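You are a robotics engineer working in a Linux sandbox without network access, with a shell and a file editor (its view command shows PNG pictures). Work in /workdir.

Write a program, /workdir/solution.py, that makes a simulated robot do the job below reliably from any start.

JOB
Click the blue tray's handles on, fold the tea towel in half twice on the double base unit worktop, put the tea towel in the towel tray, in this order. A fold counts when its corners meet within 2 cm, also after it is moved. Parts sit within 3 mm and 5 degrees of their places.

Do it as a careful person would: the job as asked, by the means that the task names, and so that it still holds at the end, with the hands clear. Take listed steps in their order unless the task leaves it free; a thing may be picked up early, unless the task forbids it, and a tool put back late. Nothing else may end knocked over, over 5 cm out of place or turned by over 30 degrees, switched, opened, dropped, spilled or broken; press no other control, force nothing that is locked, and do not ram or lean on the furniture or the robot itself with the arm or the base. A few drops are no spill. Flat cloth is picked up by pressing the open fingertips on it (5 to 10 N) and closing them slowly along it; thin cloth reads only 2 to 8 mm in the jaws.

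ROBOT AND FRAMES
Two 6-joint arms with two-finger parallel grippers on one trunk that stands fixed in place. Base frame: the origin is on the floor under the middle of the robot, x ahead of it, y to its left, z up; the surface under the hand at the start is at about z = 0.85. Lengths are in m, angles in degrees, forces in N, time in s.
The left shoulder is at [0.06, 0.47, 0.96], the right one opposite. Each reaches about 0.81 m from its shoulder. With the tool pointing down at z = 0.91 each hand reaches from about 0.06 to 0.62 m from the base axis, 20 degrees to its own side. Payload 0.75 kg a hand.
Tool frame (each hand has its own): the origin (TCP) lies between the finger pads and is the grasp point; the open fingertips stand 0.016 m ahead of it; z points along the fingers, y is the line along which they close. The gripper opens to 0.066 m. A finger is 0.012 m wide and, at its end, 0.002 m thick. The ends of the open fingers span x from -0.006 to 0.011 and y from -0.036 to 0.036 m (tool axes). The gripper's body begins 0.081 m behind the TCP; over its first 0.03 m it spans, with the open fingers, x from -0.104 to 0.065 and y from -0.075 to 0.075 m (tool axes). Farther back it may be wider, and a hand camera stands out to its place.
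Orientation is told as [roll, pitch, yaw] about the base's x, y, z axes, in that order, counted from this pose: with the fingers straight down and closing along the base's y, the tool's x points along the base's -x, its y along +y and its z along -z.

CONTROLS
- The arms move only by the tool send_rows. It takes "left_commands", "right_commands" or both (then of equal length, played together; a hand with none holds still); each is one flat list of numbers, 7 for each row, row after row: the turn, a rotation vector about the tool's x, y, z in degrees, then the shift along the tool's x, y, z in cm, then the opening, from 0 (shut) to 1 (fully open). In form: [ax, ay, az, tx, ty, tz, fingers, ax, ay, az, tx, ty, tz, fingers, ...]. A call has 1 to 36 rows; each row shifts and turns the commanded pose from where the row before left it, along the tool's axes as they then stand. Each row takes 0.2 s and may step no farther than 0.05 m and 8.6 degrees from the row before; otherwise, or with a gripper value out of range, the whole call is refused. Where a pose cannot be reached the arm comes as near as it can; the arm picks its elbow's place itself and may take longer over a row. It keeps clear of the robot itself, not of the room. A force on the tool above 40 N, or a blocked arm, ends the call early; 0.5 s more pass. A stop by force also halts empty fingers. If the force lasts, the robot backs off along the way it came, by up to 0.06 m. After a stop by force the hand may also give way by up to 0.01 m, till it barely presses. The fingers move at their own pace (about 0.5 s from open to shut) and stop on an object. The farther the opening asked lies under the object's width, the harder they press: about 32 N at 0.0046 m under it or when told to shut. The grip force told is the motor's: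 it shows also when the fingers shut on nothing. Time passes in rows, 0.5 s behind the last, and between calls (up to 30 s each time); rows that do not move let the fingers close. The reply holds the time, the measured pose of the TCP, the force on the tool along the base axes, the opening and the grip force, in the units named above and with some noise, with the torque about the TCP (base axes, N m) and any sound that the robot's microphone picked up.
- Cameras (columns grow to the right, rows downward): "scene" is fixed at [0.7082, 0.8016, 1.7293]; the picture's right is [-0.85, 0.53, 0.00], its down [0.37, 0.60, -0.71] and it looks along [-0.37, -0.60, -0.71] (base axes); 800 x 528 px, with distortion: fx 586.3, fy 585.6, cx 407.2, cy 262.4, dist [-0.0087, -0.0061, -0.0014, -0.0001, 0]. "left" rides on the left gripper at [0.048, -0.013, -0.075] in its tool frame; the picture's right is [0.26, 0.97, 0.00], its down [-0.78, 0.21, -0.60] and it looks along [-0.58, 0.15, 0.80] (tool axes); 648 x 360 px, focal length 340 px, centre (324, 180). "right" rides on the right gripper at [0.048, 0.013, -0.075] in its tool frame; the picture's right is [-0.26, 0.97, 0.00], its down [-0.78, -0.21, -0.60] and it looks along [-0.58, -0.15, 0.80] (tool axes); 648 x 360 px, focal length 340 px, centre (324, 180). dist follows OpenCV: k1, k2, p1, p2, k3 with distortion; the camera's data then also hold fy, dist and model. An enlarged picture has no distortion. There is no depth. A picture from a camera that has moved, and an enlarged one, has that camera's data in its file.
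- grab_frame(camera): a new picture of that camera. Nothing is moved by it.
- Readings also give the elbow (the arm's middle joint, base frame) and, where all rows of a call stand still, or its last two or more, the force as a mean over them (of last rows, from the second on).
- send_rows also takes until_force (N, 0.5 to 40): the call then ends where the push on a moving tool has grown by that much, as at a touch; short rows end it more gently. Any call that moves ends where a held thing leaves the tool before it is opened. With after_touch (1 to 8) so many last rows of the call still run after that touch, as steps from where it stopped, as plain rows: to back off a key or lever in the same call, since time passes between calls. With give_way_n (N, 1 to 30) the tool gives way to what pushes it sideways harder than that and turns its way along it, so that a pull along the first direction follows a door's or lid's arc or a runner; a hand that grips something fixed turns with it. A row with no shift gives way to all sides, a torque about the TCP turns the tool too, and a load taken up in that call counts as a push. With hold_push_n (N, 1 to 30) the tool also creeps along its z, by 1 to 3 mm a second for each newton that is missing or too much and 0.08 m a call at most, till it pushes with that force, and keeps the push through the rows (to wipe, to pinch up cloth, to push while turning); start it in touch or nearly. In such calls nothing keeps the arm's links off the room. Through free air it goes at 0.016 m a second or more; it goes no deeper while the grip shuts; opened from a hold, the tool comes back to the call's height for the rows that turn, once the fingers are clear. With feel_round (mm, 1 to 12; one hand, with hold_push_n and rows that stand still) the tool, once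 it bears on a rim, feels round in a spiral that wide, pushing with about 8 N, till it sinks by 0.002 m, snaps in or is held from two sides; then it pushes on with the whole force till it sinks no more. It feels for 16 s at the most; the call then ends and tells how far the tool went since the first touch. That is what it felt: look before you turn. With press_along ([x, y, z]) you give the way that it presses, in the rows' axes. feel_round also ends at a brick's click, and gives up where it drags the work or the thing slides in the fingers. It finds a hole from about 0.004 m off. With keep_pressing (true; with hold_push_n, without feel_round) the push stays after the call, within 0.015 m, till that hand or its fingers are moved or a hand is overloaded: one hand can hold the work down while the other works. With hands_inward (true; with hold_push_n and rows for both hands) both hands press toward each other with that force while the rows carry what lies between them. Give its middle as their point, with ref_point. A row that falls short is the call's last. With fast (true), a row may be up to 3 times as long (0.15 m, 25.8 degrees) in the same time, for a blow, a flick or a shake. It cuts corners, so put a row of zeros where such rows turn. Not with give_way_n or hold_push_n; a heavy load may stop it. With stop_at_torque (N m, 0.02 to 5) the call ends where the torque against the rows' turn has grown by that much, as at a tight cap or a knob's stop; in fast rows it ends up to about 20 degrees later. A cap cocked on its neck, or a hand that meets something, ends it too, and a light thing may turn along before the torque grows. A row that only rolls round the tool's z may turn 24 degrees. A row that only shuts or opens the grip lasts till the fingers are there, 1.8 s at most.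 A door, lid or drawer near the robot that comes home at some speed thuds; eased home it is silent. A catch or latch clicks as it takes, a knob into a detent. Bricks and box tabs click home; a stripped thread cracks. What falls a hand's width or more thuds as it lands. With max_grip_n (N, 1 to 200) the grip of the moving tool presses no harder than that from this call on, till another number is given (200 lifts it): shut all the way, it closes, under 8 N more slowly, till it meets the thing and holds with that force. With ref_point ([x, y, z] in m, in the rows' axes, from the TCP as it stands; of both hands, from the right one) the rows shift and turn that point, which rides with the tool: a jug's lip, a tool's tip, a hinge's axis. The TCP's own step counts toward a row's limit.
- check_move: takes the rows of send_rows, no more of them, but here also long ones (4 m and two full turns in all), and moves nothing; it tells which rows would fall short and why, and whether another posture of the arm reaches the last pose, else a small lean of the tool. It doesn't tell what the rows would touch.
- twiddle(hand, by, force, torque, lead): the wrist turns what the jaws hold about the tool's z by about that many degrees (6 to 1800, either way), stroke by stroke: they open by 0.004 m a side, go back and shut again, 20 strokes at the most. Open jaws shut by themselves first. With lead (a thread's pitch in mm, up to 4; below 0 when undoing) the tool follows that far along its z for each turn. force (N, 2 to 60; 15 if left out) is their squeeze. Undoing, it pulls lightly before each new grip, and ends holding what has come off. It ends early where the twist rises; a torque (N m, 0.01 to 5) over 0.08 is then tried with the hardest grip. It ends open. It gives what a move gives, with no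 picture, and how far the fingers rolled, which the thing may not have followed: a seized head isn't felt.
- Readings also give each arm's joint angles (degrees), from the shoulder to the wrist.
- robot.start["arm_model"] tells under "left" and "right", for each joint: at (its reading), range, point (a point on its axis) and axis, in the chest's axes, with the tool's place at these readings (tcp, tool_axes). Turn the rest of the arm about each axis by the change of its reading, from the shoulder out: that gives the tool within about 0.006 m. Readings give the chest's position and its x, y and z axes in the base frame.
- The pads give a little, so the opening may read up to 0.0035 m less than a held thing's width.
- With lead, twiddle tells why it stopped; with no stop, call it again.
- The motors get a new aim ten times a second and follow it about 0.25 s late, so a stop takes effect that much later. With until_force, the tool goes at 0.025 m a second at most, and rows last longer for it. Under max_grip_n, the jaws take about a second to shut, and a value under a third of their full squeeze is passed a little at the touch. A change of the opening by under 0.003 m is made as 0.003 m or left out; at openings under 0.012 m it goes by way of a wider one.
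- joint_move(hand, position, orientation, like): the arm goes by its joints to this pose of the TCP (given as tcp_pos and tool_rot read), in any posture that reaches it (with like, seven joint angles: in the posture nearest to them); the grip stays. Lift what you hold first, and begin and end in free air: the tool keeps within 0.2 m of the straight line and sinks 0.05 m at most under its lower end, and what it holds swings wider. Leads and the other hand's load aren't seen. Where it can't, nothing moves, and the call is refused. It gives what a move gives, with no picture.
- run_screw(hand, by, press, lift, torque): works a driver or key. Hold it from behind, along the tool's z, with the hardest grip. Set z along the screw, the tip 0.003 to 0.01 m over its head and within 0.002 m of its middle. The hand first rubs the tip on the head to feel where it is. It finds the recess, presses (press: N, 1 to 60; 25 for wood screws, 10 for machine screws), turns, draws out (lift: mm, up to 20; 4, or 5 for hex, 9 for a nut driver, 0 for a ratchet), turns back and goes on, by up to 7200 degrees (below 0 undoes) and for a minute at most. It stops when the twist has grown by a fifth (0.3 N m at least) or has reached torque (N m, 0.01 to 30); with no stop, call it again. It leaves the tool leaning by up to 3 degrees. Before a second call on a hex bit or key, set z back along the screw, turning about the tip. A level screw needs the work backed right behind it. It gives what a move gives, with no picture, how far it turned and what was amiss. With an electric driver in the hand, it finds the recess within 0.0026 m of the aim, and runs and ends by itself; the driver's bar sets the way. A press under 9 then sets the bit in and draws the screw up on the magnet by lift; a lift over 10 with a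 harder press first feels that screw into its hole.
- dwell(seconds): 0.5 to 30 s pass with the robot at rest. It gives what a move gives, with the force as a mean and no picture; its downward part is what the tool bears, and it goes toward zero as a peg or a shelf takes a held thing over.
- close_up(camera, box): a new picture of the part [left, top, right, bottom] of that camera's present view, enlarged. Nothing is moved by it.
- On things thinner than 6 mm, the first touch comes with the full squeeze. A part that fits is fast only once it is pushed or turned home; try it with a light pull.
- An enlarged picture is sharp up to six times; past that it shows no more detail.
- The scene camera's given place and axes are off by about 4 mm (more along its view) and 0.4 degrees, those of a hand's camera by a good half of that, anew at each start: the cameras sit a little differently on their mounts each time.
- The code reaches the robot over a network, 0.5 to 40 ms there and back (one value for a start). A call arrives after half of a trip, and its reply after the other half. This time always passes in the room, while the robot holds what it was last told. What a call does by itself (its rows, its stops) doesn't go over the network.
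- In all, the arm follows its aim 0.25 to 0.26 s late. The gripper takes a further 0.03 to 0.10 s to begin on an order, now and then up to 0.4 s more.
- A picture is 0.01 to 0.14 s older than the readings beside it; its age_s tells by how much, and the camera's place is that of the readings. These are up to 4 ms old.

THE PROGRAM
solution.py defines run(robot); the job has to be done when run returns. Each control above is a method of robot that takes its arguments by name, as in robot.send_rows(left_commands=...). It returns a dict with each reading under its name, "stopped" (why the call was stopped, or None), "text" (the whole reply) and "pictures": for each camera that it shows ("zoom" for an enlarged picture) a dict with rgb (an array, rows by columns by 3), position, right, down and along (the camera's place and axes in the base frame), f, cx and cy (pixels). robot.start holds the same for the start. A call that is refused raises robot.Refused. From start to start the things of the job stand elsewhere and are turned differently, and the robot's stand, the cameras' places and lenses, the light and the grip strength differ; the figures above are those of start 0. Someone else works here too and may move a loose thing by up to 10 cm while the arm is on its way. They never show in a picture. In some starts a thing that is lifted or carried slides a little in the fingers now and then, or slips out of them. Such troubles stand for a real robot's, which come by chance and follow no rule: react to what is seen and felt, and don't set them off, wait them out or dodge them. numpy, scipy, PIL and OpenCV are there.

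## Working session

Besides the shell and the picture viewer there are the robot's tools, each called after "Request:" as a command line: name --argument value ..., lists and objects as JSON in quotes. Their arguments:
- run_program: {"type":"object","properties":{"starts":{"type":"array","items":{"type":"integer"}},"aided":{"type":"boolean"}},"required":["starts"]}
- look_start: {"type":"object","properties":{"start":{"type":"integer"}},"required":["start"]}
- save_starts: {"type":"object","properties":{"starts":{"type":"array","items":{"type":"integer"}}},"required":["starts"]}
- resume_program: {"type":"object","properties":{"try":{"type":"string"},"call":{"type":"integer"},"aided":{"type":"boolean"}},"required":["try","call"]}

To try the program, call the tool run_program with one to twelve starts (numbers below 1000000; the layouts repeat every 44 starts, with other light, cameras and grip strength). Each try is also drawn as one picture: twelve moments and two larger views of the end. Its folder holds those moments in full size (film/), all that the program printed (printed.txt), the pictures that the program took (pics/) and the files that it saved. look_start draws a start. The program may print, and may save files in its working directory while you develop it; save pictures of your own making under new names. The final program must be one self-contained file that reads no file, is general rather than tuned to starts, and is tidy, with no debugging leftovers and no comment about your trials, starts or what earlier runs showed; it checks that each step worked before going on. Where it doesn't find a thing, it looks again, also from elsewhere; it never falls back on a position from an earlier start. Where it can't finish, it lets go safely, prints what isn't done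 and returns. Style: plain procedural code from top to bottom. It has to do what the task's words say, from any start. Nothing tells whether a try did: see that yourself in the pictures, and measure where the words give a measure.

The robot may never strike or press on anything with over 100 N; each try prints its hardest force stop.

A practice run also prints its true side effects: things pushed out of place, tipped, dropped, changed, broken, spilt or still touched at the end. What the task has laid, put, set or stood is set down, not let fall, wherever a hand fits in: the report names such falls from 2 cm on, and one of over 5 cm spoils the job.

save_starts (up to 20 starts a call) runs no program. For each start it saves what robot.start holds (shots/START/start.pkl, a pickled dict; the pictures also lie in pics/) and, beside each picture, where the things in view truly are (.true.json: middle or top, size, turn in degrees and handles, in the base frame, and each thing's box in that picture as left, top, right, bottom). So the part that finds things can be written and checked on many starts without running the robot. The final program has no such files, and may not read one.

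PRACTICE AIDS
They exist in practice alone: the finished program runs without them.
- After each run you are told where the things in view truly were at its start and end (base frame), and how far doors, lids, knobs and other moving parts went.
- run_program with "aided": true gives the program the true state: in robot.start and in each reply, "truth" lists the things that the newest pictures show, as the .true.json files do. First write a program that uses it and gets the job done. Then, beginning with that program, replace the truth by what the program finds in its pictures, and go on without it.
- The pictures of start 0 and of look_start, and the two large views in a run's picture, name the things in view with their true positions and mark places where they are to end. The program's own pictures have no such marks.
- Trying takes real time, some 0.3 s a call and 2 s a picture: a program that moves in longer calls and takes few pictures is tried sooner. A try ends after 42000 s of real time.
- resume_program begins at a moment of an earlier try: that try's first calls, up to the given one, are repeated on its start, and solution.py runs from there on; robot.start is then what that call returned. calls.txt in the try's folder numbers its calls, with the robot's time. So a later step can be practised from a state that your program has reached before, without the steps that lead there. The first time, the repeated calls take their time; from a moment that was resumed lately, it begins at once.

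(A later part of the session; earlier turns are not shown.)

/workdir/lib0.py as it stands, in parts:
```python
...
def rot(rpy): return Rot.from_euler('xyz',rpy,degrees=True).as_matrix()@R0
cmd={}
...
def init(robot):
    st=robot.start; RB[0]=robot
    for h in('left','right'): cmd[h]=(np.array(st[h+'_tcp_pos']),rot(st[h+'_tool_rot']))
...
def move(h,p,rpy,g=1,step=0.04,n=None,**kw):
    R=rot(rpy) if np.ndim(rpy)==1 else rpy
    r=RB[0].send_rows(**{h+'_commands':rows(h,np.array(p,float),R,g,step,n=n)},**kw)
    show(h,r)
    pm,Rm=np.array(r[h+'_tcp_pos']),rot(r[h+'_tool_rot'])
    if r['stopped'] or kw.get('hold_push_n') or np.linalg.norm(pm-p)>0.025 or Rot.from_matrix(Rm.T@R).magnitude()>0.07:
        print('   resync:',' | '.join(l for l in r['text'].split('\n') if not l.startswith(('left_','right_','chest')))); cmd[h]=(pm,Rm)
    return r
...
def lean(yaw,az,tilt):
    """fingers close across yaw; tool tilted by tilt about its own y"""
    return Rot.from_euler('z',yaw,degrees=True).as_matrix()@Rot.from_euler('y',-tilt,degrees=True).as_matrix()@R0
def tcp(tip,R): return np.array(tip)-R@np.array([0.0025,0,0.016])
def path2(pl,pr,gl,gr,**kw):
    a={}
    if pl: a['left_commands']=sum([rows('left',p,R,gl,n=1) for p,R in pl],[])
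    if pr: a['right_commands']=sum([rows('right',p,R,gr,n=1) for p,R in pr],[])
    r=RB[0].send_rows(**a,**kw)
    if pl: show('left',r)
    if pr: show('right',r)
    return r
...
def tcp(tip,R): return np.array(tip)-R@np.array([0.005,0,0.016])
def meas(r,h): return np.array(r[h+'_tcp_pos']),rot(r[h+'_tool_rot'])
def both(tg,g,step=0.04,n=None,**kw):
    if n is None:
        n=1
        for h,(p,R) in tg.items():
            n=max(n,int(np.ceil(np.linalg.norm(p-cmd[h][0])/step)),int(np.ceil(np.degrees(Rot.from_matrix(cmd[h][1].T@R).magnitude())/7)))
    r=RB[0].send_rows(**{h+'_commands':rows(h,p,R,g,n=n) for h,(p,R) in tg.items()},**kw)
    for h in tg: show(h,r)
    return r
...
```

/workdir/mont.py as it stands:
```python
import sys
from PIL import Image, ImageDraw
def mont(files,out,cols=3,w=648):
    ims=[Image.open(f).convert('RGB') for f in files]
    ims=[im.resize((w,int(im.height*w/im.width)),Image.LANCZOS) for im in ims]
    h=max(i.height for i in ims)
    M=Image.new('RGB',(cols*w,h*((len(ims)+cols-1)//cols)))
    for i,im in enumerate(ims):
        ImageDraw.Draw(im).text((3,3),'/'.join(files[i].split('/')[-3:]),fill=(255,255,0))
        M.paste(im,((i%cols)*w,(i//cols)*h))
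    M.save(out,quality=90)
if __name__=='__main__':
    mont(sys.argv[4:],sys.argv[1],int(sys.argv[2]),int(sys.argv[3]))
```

Request:
run_program --starts '[0,44]' --aided true

```text
start 0: the program ran to its end; ended at 19 s after 15 calls; force stops 0; side effects: none; picture: runs/008_start0/film.png
truly, at the start (base frame, m): towel tray middle [0.385, -0.274, 0.876], turned -87.0 degrees; tray handle middle [0.372, -0.219, 0.877], turned -91.0 degrees; tray handle middle [0.377, -0.309, 0.877], turned -83.0 degrees; tea towel middle [0.467, 0.098, 0.851], its own corners [[0.305, 0.292, 0.855], [0.31, -0.071, 0.854], [0.611, -0.084, 0.852], [0.606, 0.28, 0.851]], 100% lying open; double base unit worktop top [0.598, 0.235, 0.85], turned -90.0 degrees; cloth tray top [0.385, -0.274, 0.854], turned -87.0 degrees; kettle switch middle [0.6, -0.319, 0.888], turned to 0.0 degrees (shut 0.0, open 14.0); mug middle [0.59, -0.49, 0.897], turned -120.0 degrees; kettle lid middle [0.709, -0.303, 1.065], turned to -0.0 degrees (shut 0.0, open 82.0); electric kettle middle [0.699, -0.33, 0.964], turned -110.0 degrees; kettle base middle [0.71, -0.3, 0.861], turned -110.0 degrees; tumbler middle [0.62, -0.65, 0.896], turned -90.0 degrees
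truly, at the end (base frame, m): towel tray middle [0.385, -0.274, 0.876], turned -87.0 degrees; tray handle middle [0.372, -0.219, 0.877], turned -91.0 degrees; tray handle middle [0.377, -0.309, 0.877], turned -83.0 degrees; tea towel middle [0.419, 0.143, 0.855], its own corners [[0.406, 0.35, 0.851], [0.308, 0.029, 0.854], [0.583, 0.012, 0.852], [0.423, 0.253, 0.851]], 60% lying open; double base unit worktop top [0.598, 0.235, 0.85], turned -90.0 degrees; cloth tray top [0.385, -0.274, 0.854], turned -87.0 degrees; steel mixing bowl middle [0.43, 0.44, 0.912], turned -90.0 degrees; kettle switch middle [0.6, -0.319, 0.888], turned to 0.0 degrees (shut 0.0, open 14.0)
truly, parts that move: kettle switch turns from 0 (shut) to 14 (open) degrees: 0 at the start, 0 to 0 on the way, 0 at the end; kettle lid turns from 0 (shut) to 82 (open) degrees: -0 at the start, -0 to -0 on the way, -0 at the end; food waste caddy lid turns from 0 (shut) to 108 (open) degrees: -0 at the start, -0 to -0 on the way, -0 at the end; food waste caddy handle turns from -94 (shut) to 94 (open) degrees: -94 at the start, -94 to -94 on the way, -94 at the end; left double base unit door turns from 0 (shut) to 108 (open) degrees: 0 at the start, 0 to 0 on the way, 0 at the end
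4, -0.04, 1.0292] [-0.1, -19.3, 89.6] F [-6.8, -7.8, -2.9] w 0.0301 0.1 None 3.5 {}
left cmd [0.4561 0.23   0.8952] got [0.4538, 0.226, 0.8984] [0.0, 14.1, -90.5] F [0.1, -0.8, 1.9] w 0.0301 0.0 None 4.8 {}
right cmd [ 0.4599 -0.0368  0.8977] got [0.4653, -0.0374, 0.9018] [-0.4, -19.4, 89.9] F [1.7, 1.0, 0.8] w 0.0301 0.0 None 4.8 {}
left cmd [0.4578 0.2328 0.8652] got [0.4551, 0.227, 0.8693] [0.0, 14.1, -90.6] F [0.7, -1.1, 2.3] w 0.0301 0.0 None 6.0 {}
right cmd [ 0.4562 -0.0363  0.8677] got [0.4634, -0.039, 0.8714] [-0.5, -19.6, 89.7] F [1.5, 0.0, 1.7] w 0.0301 0.1 None 6.0 {}
left cmd [0.4578 0.2328 0.8652] got [0.4588, 0.2276, 0.866] [0.9, 13.8, -90.0] F [2.1, -2.0, 8.8] w 0.0018 31.7 None 11.3 {}
right cmd [ 0.4562 -0.0363  0.8677] got [0.467, -0.0293, 0.8701] [-1.3, -20.6, 89.9] F [-2.1, -4.3, 8.7] w 0.0 23.4 None 11.3 {}
time: 11.3 | left joints allow a turn about the tool's z of: [120.0, -220.0] | right joints allow a turn about the tool's z of: [220.0, -120.0]
   towel {'centre': [0.465, 0.105, 0.852], 'top_z': 0.866, 'own_corners': [[0.336, 0.311, 0.855], [0.3, -0.053, 0.854], [0.596, -0.082, 0.852], [0.596, 0.282, 0.851]], 'lies_open': 0.97}
left cmd [0.4861 0.22   1.0452] got [0.4767, 0.2222, 1.0147] [-1.2, 15.1, -90.2] F [-8.8, 4.4, -2.5] w 0.0018 32.0 None 13.4 {}
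right cmd [ 0.4899 -0.0468  1.0477] got [0.4807, -0.0403, 0.9961] [1.2, -18.5, 90.4] F [-5.0, -2.6, -0.1] w 0.0 24.1 None 13.4 {}
   towel {'centre': [0.473, 0.137, 0.893], 'top_z': 1.011, 'own_corners': [[0.535, 0.277, 0.881], [0.311, 0.033, 0.854], [0.591, -0.023, 0.852], [0.448, 0.252, 0.856]], 'lies_open': 0.57}
left cmd [0.3161 0.22   0.8772] got [0.3287, 0.2232, 0.8661] [1.9, 13.9, -88.8] F [6.9, -0.5, 20.8] w 0.0018 32.3 None 16.1 {}
right cmd [ 0.3199 -0.0468  0.8797] got [0.3553, -0.047, 0.8705] [-4.0, -23.4, 88.4] F [12.9, -1.0, 24.4] w 0.0 23.6 None 16.1 {}
   towel {'centre': [0.426, 0.141, 0.856], 'top_z': 0.88, 'own_corners': [[0.421, 0.346, 0.851], [0.311, 0.03, 0.854], [0.586, 0.004, 0.852], [0.432, 0.25, 0.851]], 'lies_open': 0.59}
left cmd [0.2831 0.22   0.9982] got [0.28, 0.2256, 0.9645] [-1.3, 16.6, -89.6] F [0.7, -0.2, -2.8] w 0.0299 0.1 None 18.9 {}
right cmd [ 0.2869 -0.0468  1.0007] got [0.2797, -0.0469, 0.9445] [1.3, -17.7, 90.0] F [-0.1, 0.7, -3.0] w 0.0301 0.1 None 18.9 {}
   towel {'centre': [0.419, 0.143, 0.855], 'top_z': 0.878, 'own_corners': [[0.406, 0.35, 0.851], [0.308, 0.029, 0.854], [0.583, 0.012, 0.852], [0.423, 0.253, 0.851]], 'lies_open': 0.6}

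start 44: the program ran to its end; ended at 14 s after 13 calls; force stops 0; side effects: none; picture: runs/008_start44/film.png
truly, at the start (base frame, m): towel tray middle [0.385, -0.274, 0.876], turned -87.0 degrees; tray handle middle [0.372, -0.22, 0.877], turned -91.0 degrees; tray handle middle [0.377, -0.309, 0.877], turned -83.0 degrees; tea towel middle [0.467, 0.098, 0.851], its own corners [[0.305, 0.292, 0.855], [0.31, -0.071, 0.854], [0.611, -0.084, 0.852], [0.606, 0.28, 0.851]], 100% lying open; double base unit worktop top [0.598, 0.235, 0.85], turned -90.0 degrees; cloth tray top [0.385, -0.274, 0.854], turned -87.0 degrees; kettle switch middle [0.6, -0.319, 0.888], turned to 0.0 degrees (shut 0.0, open 14.0); kettle lid middle [0.709, -0.304, 1.065], turned to -0.0 degrees (shut 0.0, open 82.0); mug middle [0.59, -0.49, 0.897], turned -120.0 degrees; electric kettle middle [0.699, -0.33, 0.964], turned -110.0 degrees; kettle base middle [0.71, -0.3, 0.861], turned -110.0 degrees; top drawer middle [0.528, -0.425, 0.726], slid to 0.0 (shut 0.0, open 0.565)
truly, at the end (base frame, m): towel tray middle [0.385, -0.274, 0.876], turned -87.0 degrees; tray handle middle [0.372, -0.22, 0.877], turned -91.0 degrees; tray handle middle [0.377, -0.309, 0.877], turned -83.0 degrees; tea towel middle [0.361, 0.101, 0.854], its own corners [[0.297, 0.294, 0.855], [0.298, -0.071, 0.852], [0.311, -0.064, 0.855], [0.33, 0.239, 0.863]], 46% lying open; double base unit worktop top [0.598, 0.235, 0.85], turned -90.0 degrees; cloth tray top [0.385, -0.274, 0.854], turned -87.0 degrees; steel mixing bowl middle [0.43, 0.44, 0.912], turned -90.0 degrees; kettle switch middle [0.6, -0.319, 0.888], turned to 0.0 degrees (shut 0.0, open 14.0)
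truly, parts that move: kettle switch turns from 0 (shut) to 14 (open) degrees: 0 at the start, 0 to 0 on the way, 0 at the end; kettle lid turns from 0 (shut) to 82 (open) degrees: -0 at the start, -0 to -0 on the way, -0 at the end; top drawer slides from 0 (shut) to 565 (open) mm: 0 at the start, 0 to 0 on the way, 0 at the end; food waste caddy lid turns from 0 (shut) to 108 (open) degrees: -0 at the start, -0 to -0 on the way, -0 at the end; food waste caddy handle turns from -94 (shut) to 94 (open) degrees: -94 at the start, -94 to -94 on the way, -94 at the end; right double base unit door turns from 0 (shut) to 108 (open) degrees: 0 at the start, 0 to 0 on the way, 0 at the end; left double base unit door turns from 0 (shut) to 108 (open) degrees: 0 at the start, 0 to 0 on the way, 0 at the end
cwd /workdir/runs/008_start44 ['.link', 'solution.py', 'printed.txt', 'pics']
variant 1
left cmd [0.549  0.2249 1.0277] got [0.5455, 0.2281, 1.0256] [-0.4, -14.0, 0.6] F [-6.7, 3.4, -1.8] w 0.03 0.0 None 2.4 {}
right cmd [ 0.5485 -0.0598  1.0272] got [0.5481, -0.0606, 1.0241] [-0.4, -31.3, 9.9] F [-6.9, -7.2, -3.8] w 0.03 0.0 None 2.4 {}
left cmd [0.599  0.2549 0.8977] got [0.5995, 0.2528, 0.9004] [-1.0, -14.7, 0.5] F [0.1, -0.4, 2.6] w 0.03 0.1 None 3.7 {}
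right cmd [ 0.5985 -0.0598  0.8972] got [0.5955, -0.0593, 0.8959] [-0.9, -31.3, 10.8] F [-8.0, -8.1, -0.9] w 0.03 0.1 None 3.7 {}
left cmd [0.5987 0.2564 0.8677] got [0.5987, 0.2524, 0.8712] [-1.1, -14.8, 0.1] F [0.8, -1.2, 2.6] w 0.03 0.0 None 4.8 {}
right cmd [ 0.6006 -0.0602  0.8672] got [0.6006, -0.0554, 0.8746] [-0.1, -32.3, 10.8] F [-0.1, 0.4, 3.6] w 0.03 0.0 None 4.8 {}
left cmd [0.5987 0.2564 0.8677] got [0.603, 0.2453, 0.8688] [-1.4, -15.8, 0.6] F [-7.2, 4.6, 7.7] w 0.0027 5.2 None 7.7 {}
right cmd [ 0.6006 -0.0602  0.8672] got [0.6096, -0.0473, 0.8745] [0.3, -33.6, 9.4] F [-5.7, -5.3, 7.7] w 0.0018 27.5 None 7.7 {}
time: 7.7 | left joints allow a turn about the tool's z of: [200.0, -140.0] | right joints allow a turn about the tool's z of: [130.0, -210.0]
   towel {'centre': [0.477, 0.099, 0.851], 'top_z': 0.86, 'own_corners': [[0.316, 0.294, 0.855], [0.321, -0.071, 0.854], [0.618, -0.061, 0.85], [0.608, 0.262, 0.851]], 'lies_open': 0.99}
left cmd [0.2991 0.252  0.8735] got [0.2994, 0.2479, 0.8714] [0.0, -39.5, -0.2] F [0.8, -0.5, 1.4] w 0.0025 5.0 None 11.5 {}
right cmd [ 0.303  -0.031   0.8735] got [0.3052, -0.0293, 0.874] [-0.2, -39.8, 0.4] F [0.6, 0.2, 8.9] w 0.0018 28.2 None 11.5 {}
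   towel {'centre': [0.367, 0.105, 0.855], 'top_z': 0.874, 'own_corners': [[0.293, 0.294, 0.855], [0.314, -0.068, 0.855], [0.325, -0.047, 0.852], [0.327, 0.24, 0.856]], 'lies_open': 0.45}
left cmd [0.2661 0.252  0.9945] got [0.2637, 0.2518, 0.9825] [2.0, -38.9, -1.1] F [0.3, 0.4, -2.3] w 0.0295 0.1 None 14.2 {}
right cmd [ 0.27   -0.031   0.9945] got [0.268, -0.0321, 0.9712] [-2.9, -38.8, 1.7] F [0.6, 0.0, -3.0] w 0.0298 0.1 None 14.2 {}
   towel {'centre': [0.361, 0.101, 0.854], 'top_z': 0.877, 'own_corners': [[0.297, 0.294, 0.855], [0.298, -0.071, 0.852], [0.311, -0.064, 0.855], [0.33, 0.239, 0.863]], 'lies_open': 0.46}
```

```bash
cd /workdir; ls -ld --time-style=full-iso runs/*/ runs/*/solution.py | tail -8
```

```text
drwxr-xr-x 4 agent agent 4096 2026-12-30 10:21:34.081404640 +0000 runs/006_start0/
-rw-r--r-- 1 agent agent 4376 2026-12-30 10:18:18.553559150 +0000 runs/006_start0/solution.py
drwxr-xr-x 4 agent agent 4096 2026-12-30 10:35:20.089434830 +0000 runs/007_start0/
-rw-r--r-- 1 agent agent 5728 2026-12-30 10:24:46.478336668 +0000 runs/007_start0/solution.py
drwxr-xr-x 4 agent agent 4096 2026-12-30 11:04:15.033498241 +0000 runs/008_start0/
-rw-r--r-- 1 agent agent 8399 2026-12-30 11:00:34.762405250 +0000 runs/008_start0/solution.py
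drwxr-xr-x 4 agent agent 4096 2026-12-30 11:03:45.453497160 +0000 runs/008_start44/
-rw-r--r-- 1 agent agent 8399 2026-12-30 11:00:35.022976555 +0000 runs/008_start44/solution.py
```

```bash
cd /workdir; python3 mont.py v/a.jpg 3 648 $(ls runs/008_start0/pics/*.png | tail -n +4 | head -6) $(ls runs/008_start44/pics/*.png | tail -n +4 | head -6)
```

```text
(no output)
```

View /workdir/v/a.jpg

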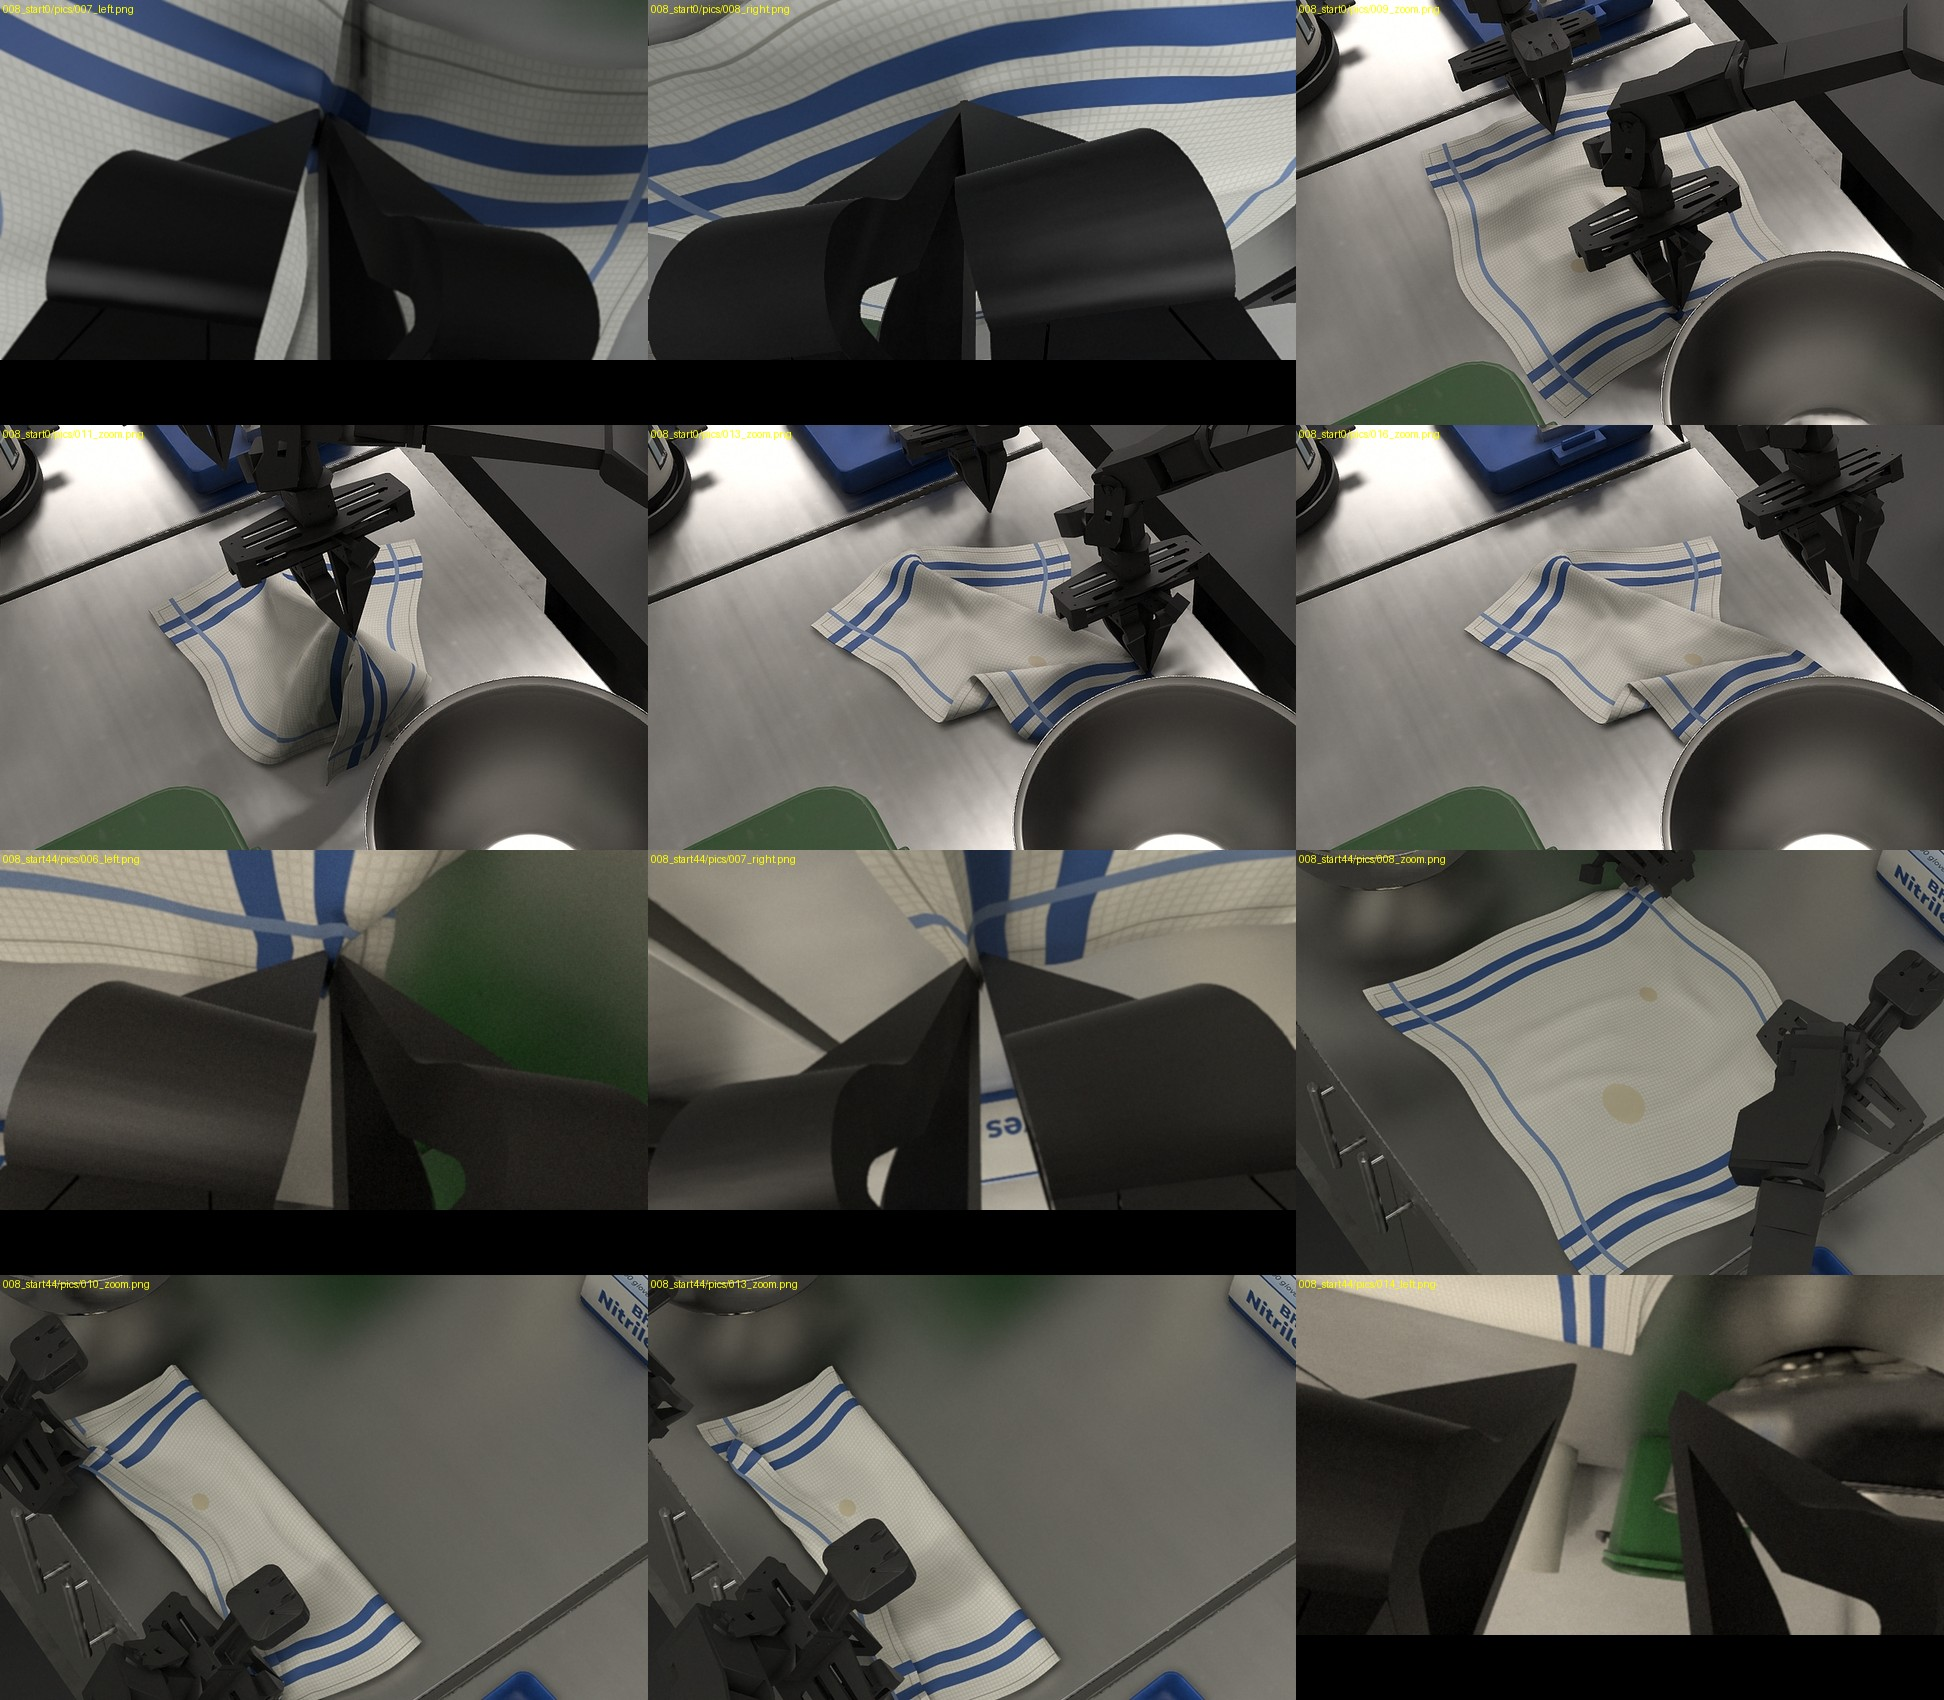

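```bash
cd /workdir; cat >> lib0.py <<'E'
import pickle
LOG=[]
def logwrap(robot):
    f=robot.send_rows
    def g(**k):
        r=f(**k); LOG.append(({a:b for a,b in k.items()},{h:cmd[h] for h in cmd},{a:b for a,b in r.items() if a not in('pictures',)})); return r
    robot.send_rows=g
def dump(robot): pickle.dump((robot.start['arm_model'],LOG),open('log.pkl','wb'))
E
cat > exp.py <<'E'
def run(robot):
    init(robot); st=robot.start; logwrap(robot)
    h='right'
    def still(n=3,g=1):
        return robot.send_rows(right_commands=[0,0,0,0,0,0,g]*n)
    for P,yaw,tilt in(([0.55,-0.17,0.85],90,20),([0.42,-0.53,0.85],0,0)):
        R1=lean(yaw,0,tilt)
        both({h:(tcp(np.array(P)+[0,0,0.2],R1),R1)},1)
        for roll in(-6,-3,0,3,6):
            ax=np.cross(R1[:,1],[0,0,1]);R=Rot.from_rotvec(ax*np.radians(roll)).as_matrix()@R1
            print('roll',roll)
            both({h:(tcp(np.array(P)+[0,0,0.02],R),R)},1)
            for d in(0.008,0.016):
                both({h:(tcp(np.array(P)+[0,0,-d],R),R)},1,step=0.012)
                r=still(); pm,Rm=meas(r,h)
                print('   ->',d,'roll',round(np.degrees(np.arcsin(Rm[2,1])),2),'cmdroll',round(np.degrees(np.arcsin(R[2,1])),2),'tip',(pm+Rm@[0.005,0,0.016]-P).round(4),'F',r['right_mean force'],'T',round(np.dot(r['right_ft_torque'],ax),3))
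        both({h:(tcp(np.array(P)+[0,0,0.2],R1),R1)},1)
    p=np.array([0.39,-0.4,0.95])
    move(h,p,[0,0,0])
    print('steps')
    for ax in range(3):
        for d in [1,1,1,1,1,1,-1,-1,-1,-1,-1,-1,-1,-1,-1,1,1,1]:
            p=p+np.eye(3)[ax]*d*0.0015; move(h,p,[0,0,0])
    print('dither')
    for k in range(4):
        p=p+[0.02*(-1)**k,0.02*(-1)**(k//2),-0.01*(-1)**k]
        move(h,p,[0,0,0])
        R=rot([0,0,0])
        path2([],[(p+a*np.array([0.7,0.7,1.0]),R) for a in(0.010,-0.008,0.006,-0.005,0.004,-0.003,0.002,-0.001,0)],1,1)
    dump(robot)
E
cat lib0.py exp.py > solution.py
```

```text
(no output)
```

Request:
run_program --starts '[0,44,88]' --aided true

```text
start 0: the program ran to its end; ended at 116 s after 117 calls; force stops 0; side effects: none; picture: runs/009_start0/film.png
truly, at the start (base frame, m): towel tray middle [0.385, -0.274, 0.876], turned -87.0 degrees; tray handle middle [0.372, -0.219, 0.877], turned -91.0 degrees; tray handle middle [0.377, -0.309, 0.877], turned -83.0 degrees; tea towel middle [0.467, 0.098, 0.851], its own corners [[0.305, 0.292, 0.855], [0.31, -0.071, 0.854], [0.611, -0.084, 0.852], [0.606, 0.28, 0.851]], 100% lying open; double base unit worktop top [0.598, 0.235, 0.85], turned -90.0 degrees; cloth tray top [0.385, -0.274, 0.854], turned -87.0 degrees; kettle switch middle [0.6, -0.319, 0.888], turned to 0.0 degrees (shut 0.0, open 14.0); mug middle [0.59, -0.49, 0.897], turned -120.0 degrees; kettle lid middle [0.709, -0.303, 1.065], turned to -0.0 degrees (shut 0.0, open 82.0); electric kettle middle [0.699, -0.33, 0.964], turned -110.0 degrees; kettle base middle [0.71, -0.3, 0.861], turned -110.0 degrees; tumbler middle [0.62, -0.65, 0.896], turned -90.0 degrees
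truly, at the end (base frame, m): towel tray middle [0.378, -0.277, 0.876], turned -85.0 degrees; tray handle middle [0.363, -0.223, 0.877], turned -89.0 degrees; tray handle middle [0.371, -0.313, 0.877], turned -81.0 degrees; tea towel middle [0.467, 0.098, 0.851], its own corners [[0.305, 0.292, 0.855], [0.31, -0.071, 0.854], [0.611, -0.084, 0.852], [0.606, 0.28, 0.851]], 100% lying open; double base unit worktop top [0.598, 0.235, 0.85], turned -90.0 degrees; cloth tray top [0.378, -0.277, 0.854], turned -85.0 degrees; mug middle [0.59, -0.49, 0.897], turned -120.0 degrees; kettle switch middle [0.6, -0.319, 0.888], turned to 0.0 degrees (shut 0.0, open 14.0); electric kettle middle [0.699, -0.33, 0.964], turned -110.0 degrees; tumbler middle [0.62, -0.65, 0.896], turned -90.0 degrees; kettle base middle [0.71, -0.3, 0.861], turned -110.0 degrees; kettle lid middle [0.709, -0.303, 1.065], turned to -0.0 degrees (shut 0.0, open 82.0)
truly, parts that move: kettle switch turns from 0 (shut) to 14 (open) degrees: 0 at the start, 0 to 0 on the way, 0 at the end; kettle lid turns from 0 (shut) to 82 (open) degrees: -0 at the start, -0 to -0 on the way, -0 at the end
75] got [0.3864, -0.4022, 0.9479] [-0.5, 1.4, -0.2] F [0.8, -0.3, -2.3] w 0.0661 0.0 None 95.6 {}
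right cmd [ 0.39  -0.4    0.956] got [0.3872, -0.4019, 0.9481] [-0.4, 1.1, -0.2] F [1.4, 0.6, -1.0] w 0.0661 0.1 None 96.4 {}
right cmd [ 0.39   -0.4     0.9545] got [0.3877, -0.4017, 0.9482] [-0.4, 1.0, -0.2] F [1.4, -0.4, -0.6] w 0.0661 0.0 None 97.1 {}
right cmd [ 0.39  -0.4    0.953] got [0.389, -0.4014, 0.9479] [-0.3, 0.6, -0.2] F [1.9, 0.1, 0.3] w 0.0661 0.1 None 97.8 {}
right cmd [ 0.39   -0.4     0.9515] got [0.3897, -0.4012, 0.9478] [-0.3, 0.4, -0.2] F [3.8, 0.2, -0.4] w 0.0661 0.0 None 98.6 {}
right cmd [ 0.39 -0.4   0.95] got [0.3889, -0.4013, 0.9459] [-0.3, 0.3, -0.2] F [2.8, -0.2, 1.1] w 0.0661 0.1 None 99.3 {}
right cmd [ 0.39   -0.4     0.9485] got [0.3898, -0.4011, 0.9457] [-0.2, 0.1, -0.2] F [0.4, -0.1, 2.6] w 0.0661 0.1 None 100.1 {}
right cmd [ 0.39  -0.4    0.947] got [0.3901, -0.4009, 0.9452] [-0.2, 0.0, -0.2] F [1.2, -0.7, 1.1] w 0.0661 0.1 None 100.8 {}
right cmd [ 0.39   -0.4     0.9455] got [0.3904, -0.4009, 0.9441] [-0.2, -0.1, -0.2] F [0.3, -0.6, 2.3] w 0.0661 0.0 None 101.6 {}
right cmd [ 0.39  -0.4    0.947] got [0.39, -0.4001, 0.9441] [-0.2, -0.1, -0.2] F [0.5, -0.1, 1.6] w 0.0661 0.2 None 102.3 {}
right cmd [ 0.39   -0.4     0.9485] got [0.3884, -0.4005, 0.9441] [-0.3, 0.3, -0.2] F [0.2, -1.2, -0.1] w 0.0661 0.0 None 103.1 {}
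right cmd [ 0.39 -0.4   0.95] got [0.3876, -0.4006, 0.944] [-0.3, 0.6, -0.2] F [-0.7, -0.8, -1.6] w 0.0661 0.0 None 103.8 {}
dither
right cmd [ 0.41 -0.38  0.94] got [0.4055, -0.3806, 0.9358] [-0.4, 0.7, 0.0] F [-3.9, -2.5, -1.0] w 0.0661 0.1 None 104.6 {}
right cmd [ 0.41 -0.38  0.94] got [0.4071, -0.3817, 0.9337] [-0.4, 0.8, -0.2] F [1.3, 0.1, -0.4] w 0.0661 0.0 None 106.9 {}
right cmd [ 0.39 -0.36  0.95] got [0.3899, -0.3627, 0.9446] [-0.5, 0.8, 0.0] F [5.1, 1.1, 0.3] w 0.0661 0.0 None 107.7 {}
right cmd [ 0.39 -0.36  0.95] got [0.3885, -0.3616, 0.9438] [-0.5, 0.7, -0.2] F [1.5, -0.1, -1.0] w 0.0661 0.0 None 110.0 {}
right cmd [ 0.41 -0.38  0.94] got [0.4058, -0.3803, 0.9362] [-0.5, 0.7, -0.4] F [-3.9, -0.6, -0.8] w 0.0661 0.1 None 110.8 {}
right cmd [ 0.41 -0.38  0.94] got [0.4094, -0.3806, 0.9355] [-0.4, 0.5, -0.2] F [0.0, 0.6, -0.6] w 0.0661 0.1 None 113.1 {}
right cmd [ 0.39 -0.4   0.95] got [0.3925, -0.398, 0.9433] [-0.4, 0.7, -0.3] F [4.9, 0.6, -0.1] w 0.0661 0.0 None 113.9 {}
right cmd [ 0.39 -0.4   0.95] got [0.3887, -0.4006, 0.9414] [-0.5, 1.1, -0.2] F [2.9, 1.1, -1.2] w 0.0661 0.1 None 116.2 {}

start 44: the program ran to its end; ended at 112 s after 117 calls; force stops 0; side effects: none; picture: runs/009_start44/film.png
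truly, at the start (base frame, m): towel tray middle [0.385, -0.274, 0.876], turned -87.0 degrees; tray handle middle [0.372, -0.22, 0.877], turned -91.0 degrees; tray handle middle [0.377, -0.309, 0.877], turned -83.0 degrees; tea towel middle [0.467, 0.098, 0.851], its own corners [[0.305, 0.292, 0.855], [0.31, -0.071, 0.854], [0.611, -0.084, 0.852], [0.606, 0.28, 0.851]], 100% lying open; double base unit worktop top [0.598, 0.235, 0.85], turned -90.0 degrees; cloth tray top [0.385, -0.274, 0.854], turned -87.0 degrees; kettle switch middle [0.6, -0.319, 0.888], turned to 0.0 degrees (shut 0.0, open 14.0); kettle lid middle [0.709, -0.304, 1.065], turned to -0.0 degrees (shut 0.0, open 82.0); mug middle [0.59, -0.49, 0.897], turned -120.0 degrees; electric kettle middle [0.699, -0.33, 0.964], turned -110.0 degrees; kettle base middle [0.71, -0.3, 0.861], turned -110.0 degrees; top drawer middle [0.528, -0.425, 0.726], slid to 0.0 (shut 0.0, open 0.565)
truly, at the end (base frame, m): towel tray middle [0.378, -0.278, 0.876], turned -85.0 degrees; tray handle middle [0.364, -0.224, 0.877], turned -89.0 degrees; tray handle middle [0.372, -0.313, 0.877], turned -81.0 degrees; tea towel middle [0.467, 0.098, 0.851], its own corners [[0.305, 0.292, 0.855], [0.31, -0.071, 0.854], [0.611, -0.084, 0.852], [0.606, 0.28, 0.851]], 100% lying open; double base unit worktop top [0.598, 0.235, 0.85], turned -90.0 degrees; cloth tray top [0.378, -0.278, 0.854], turned -85.0 degrees; mug middle [0.59, -0.49, 0.897], turned -120.0 degrees; kettle switch middle [0.6, -0.319, 0.888], turned to 0.0 degrees (shut 0.0, open 14.0); top drawer middle [0.528, -0.425, 0.726], slid to 0.0 (shut 0.0, open 0.565); electric kettle middle [0.699, -0.33, 0.964], turned -110.0 degrees; kettle base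 middle [0.71, -0.3, 0.861], turned -110.0 degrees; tumbler middle [0.62, -0.65, 0.896], turned -90.0 degrees; kettle lid middle [0.709, -0.304, 1.065], turned to -0.0 degrees (shut 0.0, open 82.0); second drawer middle [0.528, -0.425, 0.594], slid to 0.0 (shut 0.0, open 0.565)
truly, parts that move: kettle switch turns from 0 (shut) to 14 (open) degrees: 0 at the start, 0 to 0 on the way, 0 at the end; kettle lid turns from 0 (shut) to 82 (open) degrees: -0 at the start, -0 to -0 on the way, -0 at the end; top drawer slides from 0 (shut) to 565 (open) mm: 0 at the start, 0 to 0 on the way, 0 at the end; second drawer slides from 0 (shut) to 565 (open) mm: 0 at the start, 0 to 0 on the way, 0 at the end; third drawer slides from 0 (shut) to 565 (open) mm: 0 at the start, 0 to 0 on the way, 0 at the end
.4 {}
right cmd [ 0.39   -0.4     0.9575] got [0.3875, -0.3995, 0.9512] [-0.6, 1.2, 0.0] F [-0.4, -0.9, -1.3] w 0.066 0.1 None 92.1 {}
right cmd [ 0.39  -0.4    0.956] got [0.3883, -0.3996, 0.9513] [-0.5, 0.9, 0.0] F [0.9, 0.4, -0.2] w 0.066 0.1 None 92.8 {}
right cmd [ 0.39   -0.4     0.9545] got [0.3893, -0.3992, 0.9511] [-0.5, 0.7, 0.0] F [1.6, -0.9, 0.9] w 0.066 0.0 None 93.6 {}
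right cmd [ 0.39  -0.4    0.953] got [0.3898, -0.3991, 0.9511] [-0.4, 0.5, 0.0] F [2.0, 0.7, 0.4] w 0.066 0.0 None 94.3 {}
right cmd [ 0.39   -0.4     0.9515] got [0.3906, -0.3988, 0.9509] [-0.4, 0.2, 0.0] F [0.8, 0.0, 1.9] w 0.066 0.0 None 95.0 {}
right cmd [ 0.39 -0.4   0.95] got [0.3904, -0.3991, 0.9495] [-0.4, 0.2, 0.0] F [1.8, 0.3, 1.6] w 0.066 0.0 None 95.7 {}
right cmd [ 0.39   -0.4     0.9485] got [0.3907, -0.3988, 0.9491] [-0.3, 0.0, 0.0] F [0.0, -0.4, 2.5] w 0.066 0.0 None 96.4 {}
right cmd [ 0.39  -0.4    0.947] got [0.3903, -0.3991, 0.9475] [-0.3, 0.0, 0.0] F [0.9, -0.4, 2.2] w 0.066 0.0 None 97.2 {}
right cmd [ 0.39   -0.4     0.9455] got [0.3902, -0.3989, 0.9457] [-0.3, 0.0, 0.0] F [0.9, 0.0, 1.4] w 0.066 0.1 None 97.9 {}
right cmd [ 0.39  -0.4    0.947] got [0.3899, -0.399, 0.9454] [-0.3, 0.0, 0.0] F [-0.4, -1.0, 0.9] w 0.066 0.0 None 98.6 {}
right cmd [ 0.39   -0.4     0.9485] got [0.3887, -0.3994, 0.9453] [-0.4, 0.4, 0.0] F [-2.0, -0.9, -0.1] w 0.066 0.1 None 99.3 {}
right cmd [ 0.39 -0.4   0.95] got [0.3872, -0.3994, 0.9455] [-0.5, 0.8, 0.0] F [-2.3, -1.2, -1.1] w 0.066 0.2 None 100.0 {}
dither
right cmd [ 0.41 -0.38  0.94] got [0.4047, -0.3805, 0.9371] [-0.5, 0.8, 0.1] F [-4.2, -2.1, -0.1] w 0.066 0.1 None 100.8 {}
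right cmd [ 0.41 -0.38  0.94] got [0.4084, -0.3778, 0.9372] [-0.4, 0.5, 0.0] F [-1.0, 0.1, -0.3] w 0.066 0.0 None 103.1 {}
right cmd [ 0.39 -0.36  0.95] got [0.3918, -0.3585, 0.9429] [-0.6, 0.9, 0.2] F [5.2, 1.7, -0.3] w 0.066 0.0 None 103.8 {}
right cmd [ 0.39 -0.36  0.95] got [0.3882, -0.3587, 0.9433] [-0.7, 1.2, -0.1] F [2.1, 1.2, -1.1] w 0.066 0.1 None 106.1 {}
right cmd [ 0.41 -0.38  0.94] got [0.4045, -0.3798, 0.9383] [-0.5, 0.8, -0.3] F [-4.8, 0.1, -0.7] w 0.066 0.0 None 106.8 {}
right cmd [ 0.41 -0.38  0.94] got [0.4085, -0.3792, 0.9369] [-0.4, 0.5, -0.1] F [0.5, -0.4, 0.1] w 0.066 0.0 None 109.1 {}
right cmd [ 0.39 -0.4   0.95] got [0.3907, -0.3967, 0.9427] [-0.5, 0.8, -0.2] F [3.9, 1.2, 0.7] w 0.066 0.1 None 109.8 {}
right cmd [ 0.39 -0.4   0.95] got [0.3881, -0.3983, 0.9436] [-0.6, 1.2, -0.1] F [1.2, 0.0, -1.0] w 0.066 0.0 None 112.2 {}

start 88: the program ran to its end; ended at 116 s after 117 calls; force stops 0; side effects: none; picture: runs/009_start88/film.png
truly, at the start (base frame, m): towel tray middle [0.385, -0.274, 0.876], turned -87.0 degrees; tray handle middle [0.372, -0.22, 0.877], turned -91.0 degrees; tray handle middle [0.377, -0.309, 0.877], turned -83.0 degrees; tea towel middle [0.467, 0.098, 0.851], its own corners [[0.305, 0.292, 0.855], [0.31, -0.071, 0.854], [0.611, -0.084, 0.852], [0.606, 0.28, 0.851]], 100% lying open; double base unit worktop top [0.598, 0.235, 0.85], turned -90.0 degrees; cloth tray top [0.385, -0.274, 0.854], turned -87.0 degrees; kettle switch middle [0.6, -0.319, 0.888], turned to 0.0 degrees (shut 0.0, open 14.0); kettle lid middle [0.709, -0.304, 1.065], turned to -0.0 degrees (shut 0.0, open 82.0); mug middle [0.59, -0.49, 0.897], turned -120.0 degrees; electric kettle middle [0.699, -0.33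, 0.964], turned -110.0 degrees; steel mixing bowl middle [0.43, 0.44, 0.912], turned -90.0 degrees
truly, at the end (base frame, m): towel tray middle [0.377, -0.279, 0.876], turned -84.0 degrees; tray handle middle [0.363, -0.225, 0.877], turned -88.0 degrees; tray handle middle [0.371, -0.315, 0.877], turned -80.0 degrees; tea towel middle [0.467, 0.098, 0.851], its own corners [[0.305, 0.292, 0.855], [0.31, -0.071, 0.854], [0.611, -0.084, 0.852], [0.606, 0.28, 0.851]], 100% lying open; double base unit worktop top [0.598, 0.235, 0.85], turned -90.0 degrees; mug middle [0.59, -0.49, 0.897], turned -120.0 degrees; kettle switch middle [0.6, -0.319, 0.888], turned to 0.0 degrees (shut 0.0, open 14.0); electric kettle middle [0.699, -0.33, 0.964], turned -110.0 degrees; kettle base middle [0.71, -0.3, 0.861], turned -110.0 degrees; kettle lid middle [0.709, -0.304, 1.065], turned to -0.0 degrees (shut 0.0, open 82.0); steel mixing bowl middle [0.43, 0.44, 0.912], turned -90.0 degrees
truly, parts that move: kettle switch turns from 0 (shut) to 14 (open) degrees: 0 at the start, 0 to 0 on the way, 0 at the end; kettle lid turns from 0 (shut) to 82 (open) degrees: -0 at the start, -0 to -0 on the way, -0 at the end
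   0.9575] got [0.386, -0.4015, 0.9474] [-0.5, 1.5, -0.5] F [1.8, 0.9, -1.5] w 0.0659 0.0 None 95.2 {}
right cmd [ 0.39  -0.4    0.956] got [0.3874, -0.4014, 0.9477] [-0.4, 1.2, -0.5] F [3.1, 0.4, -0.6] w 0.0659 0.0 None 96.0 {}
right cmd [ 0.39   -0.4     0.9545] got [0.3883, -0.4012, 0.9474] [-0.4, 0.9, -0.5] F [3.0, -0.1, -0.5] w 0.0659 0.2 None 96.7 {}
right cmd [ 0.39  -0.4    0.953] got [0.3889, -0.401, 0.9473] [-0.3, 0.7, -0.5] F [2.8, 0.0, 1.5] w 0.0659 0.1 None 97.5 {}
right cmd [ 0.39   -0.4     0.9515] got [0.388, -0.401, 0.9457] [-0.3, 0.7, -0.5] F [2.6, -0.3, 0.7] w 0.0659 0.1 None 98.2 {}
right cmd [ 0.39 -0.4   0.95] got [0.3888, -0.401, 0.9454] [-0.3, 0.5, -0.5] F [1.5, -0.5, 2.1] w 0.0659 0.0 None 99.0 {}
right cmd [ 0.39   -0.4     0.9485] got [0.3885, -0.401, 0.9445] [-0.3, 0.4, -0.5] F [1.9, -0.1, 0.9] w 0.0659 0.0 None 99.7 {}
right cmd [ 0.39  -0.4    0.947] got [0.3894, -0.4007, 0.944] [-0.2, 0.2, -0.5] F [1.1, 0.5, 0.7] w 0.0659 0.1 None 100.5 {}
right cmd [ 0.39   -0.4     0.9455] got [0.3891, -0.4005, 0.9432] [-0.2, 0.1, -0.5] F [0.4, -0.6, 2.0] w 0.0659 0.0 None 101.2 {}
right cmd [ 0.39  -0.4    0.947] got [0.3889, -0.4005, 0.9431] [-0.2, 0.2, -0.5] F [0.7, 0.1, 0.7] w 0.0659 0.0 None 102.0 {}
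right cmd [ 0.39   -0.4     0.9485] got [0.3879, -0.4009, 0.9431] [-0.3, 0.5, -0.5] F [0.8, 0.1, 0.1] w 0.0659 0.0 None 102.7 {}
right cmd [ 0.39 -0.4   0.95] got [0.3869, -0.4013, 0.9432] [-0.3, 0.7, -0.5] F [-2.2, -0.8, -0.9] w 0.0659 0.0 None 103.4 {}
dither
right cmd [ 0.41 -0.38  0.94] got [0.4037, -0.3834, 0.9325] [-0.4, 1.0, -0.4] F [-3.7, -1.3, -1.0] w 0.0659 0.1 None 104.2 {}
right cmd [ 0.41 -0.38  0.94] got [0.4062, -0.3805, 0.9328] [-0.4, 0.9, -0.6] F [-5.0, -0.6, -1.3] w 0.0659 0.1 None 106.5 {}
right cmd [ 0.39 -0.36  0.95] got [0.391, -0.3609, 0.9412] [-0.5, 1.0, -0.4] F [3.9, 1.0, 0.5] w 0.0659 0.2 None 107.3 {}
right cmd [ 0.39 -0.36  0.95] got [0.3864, -0.3606, 0.9398] [-0.6, 1.3, -0.6] F [1.2, 0.5, -1.2] w 0.0659 0.1 None 109.6 {}
right cmd [ 0.41 -0.38  0.94] got [0.4041, -0.3812, 0.9331] [-0.5, 0.9, -0.9] F [-5.1, -1.3, -1.1] w 0.0659 0.1 None 110.3 {}
right cmd [ 0.41 -0.38  0.94] got [0.4069, -0.3826, 0.9312] [-0.5, 1.0, -0.7] F [-1.6, -2.2, -0.9] w 0.0659 0.1 None 112.7 {}
right cmd [ 0.39 -0.4   0.95] got [0.3918, -0.3985, 0.9416] [-0.4, 0.9, -0.7] F [5.1, 1.3, -1.4] w 0.0659 0.0 None 113.4 {}
right cmd [ 0.39 -0.4   0.95] got [0.3878, -0.3998, 0.9411] [-0.5, 1.1, -0.6] F [3.1, 2.0, 0.2] w 0.0659 0.0 None 115.8 {}
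```

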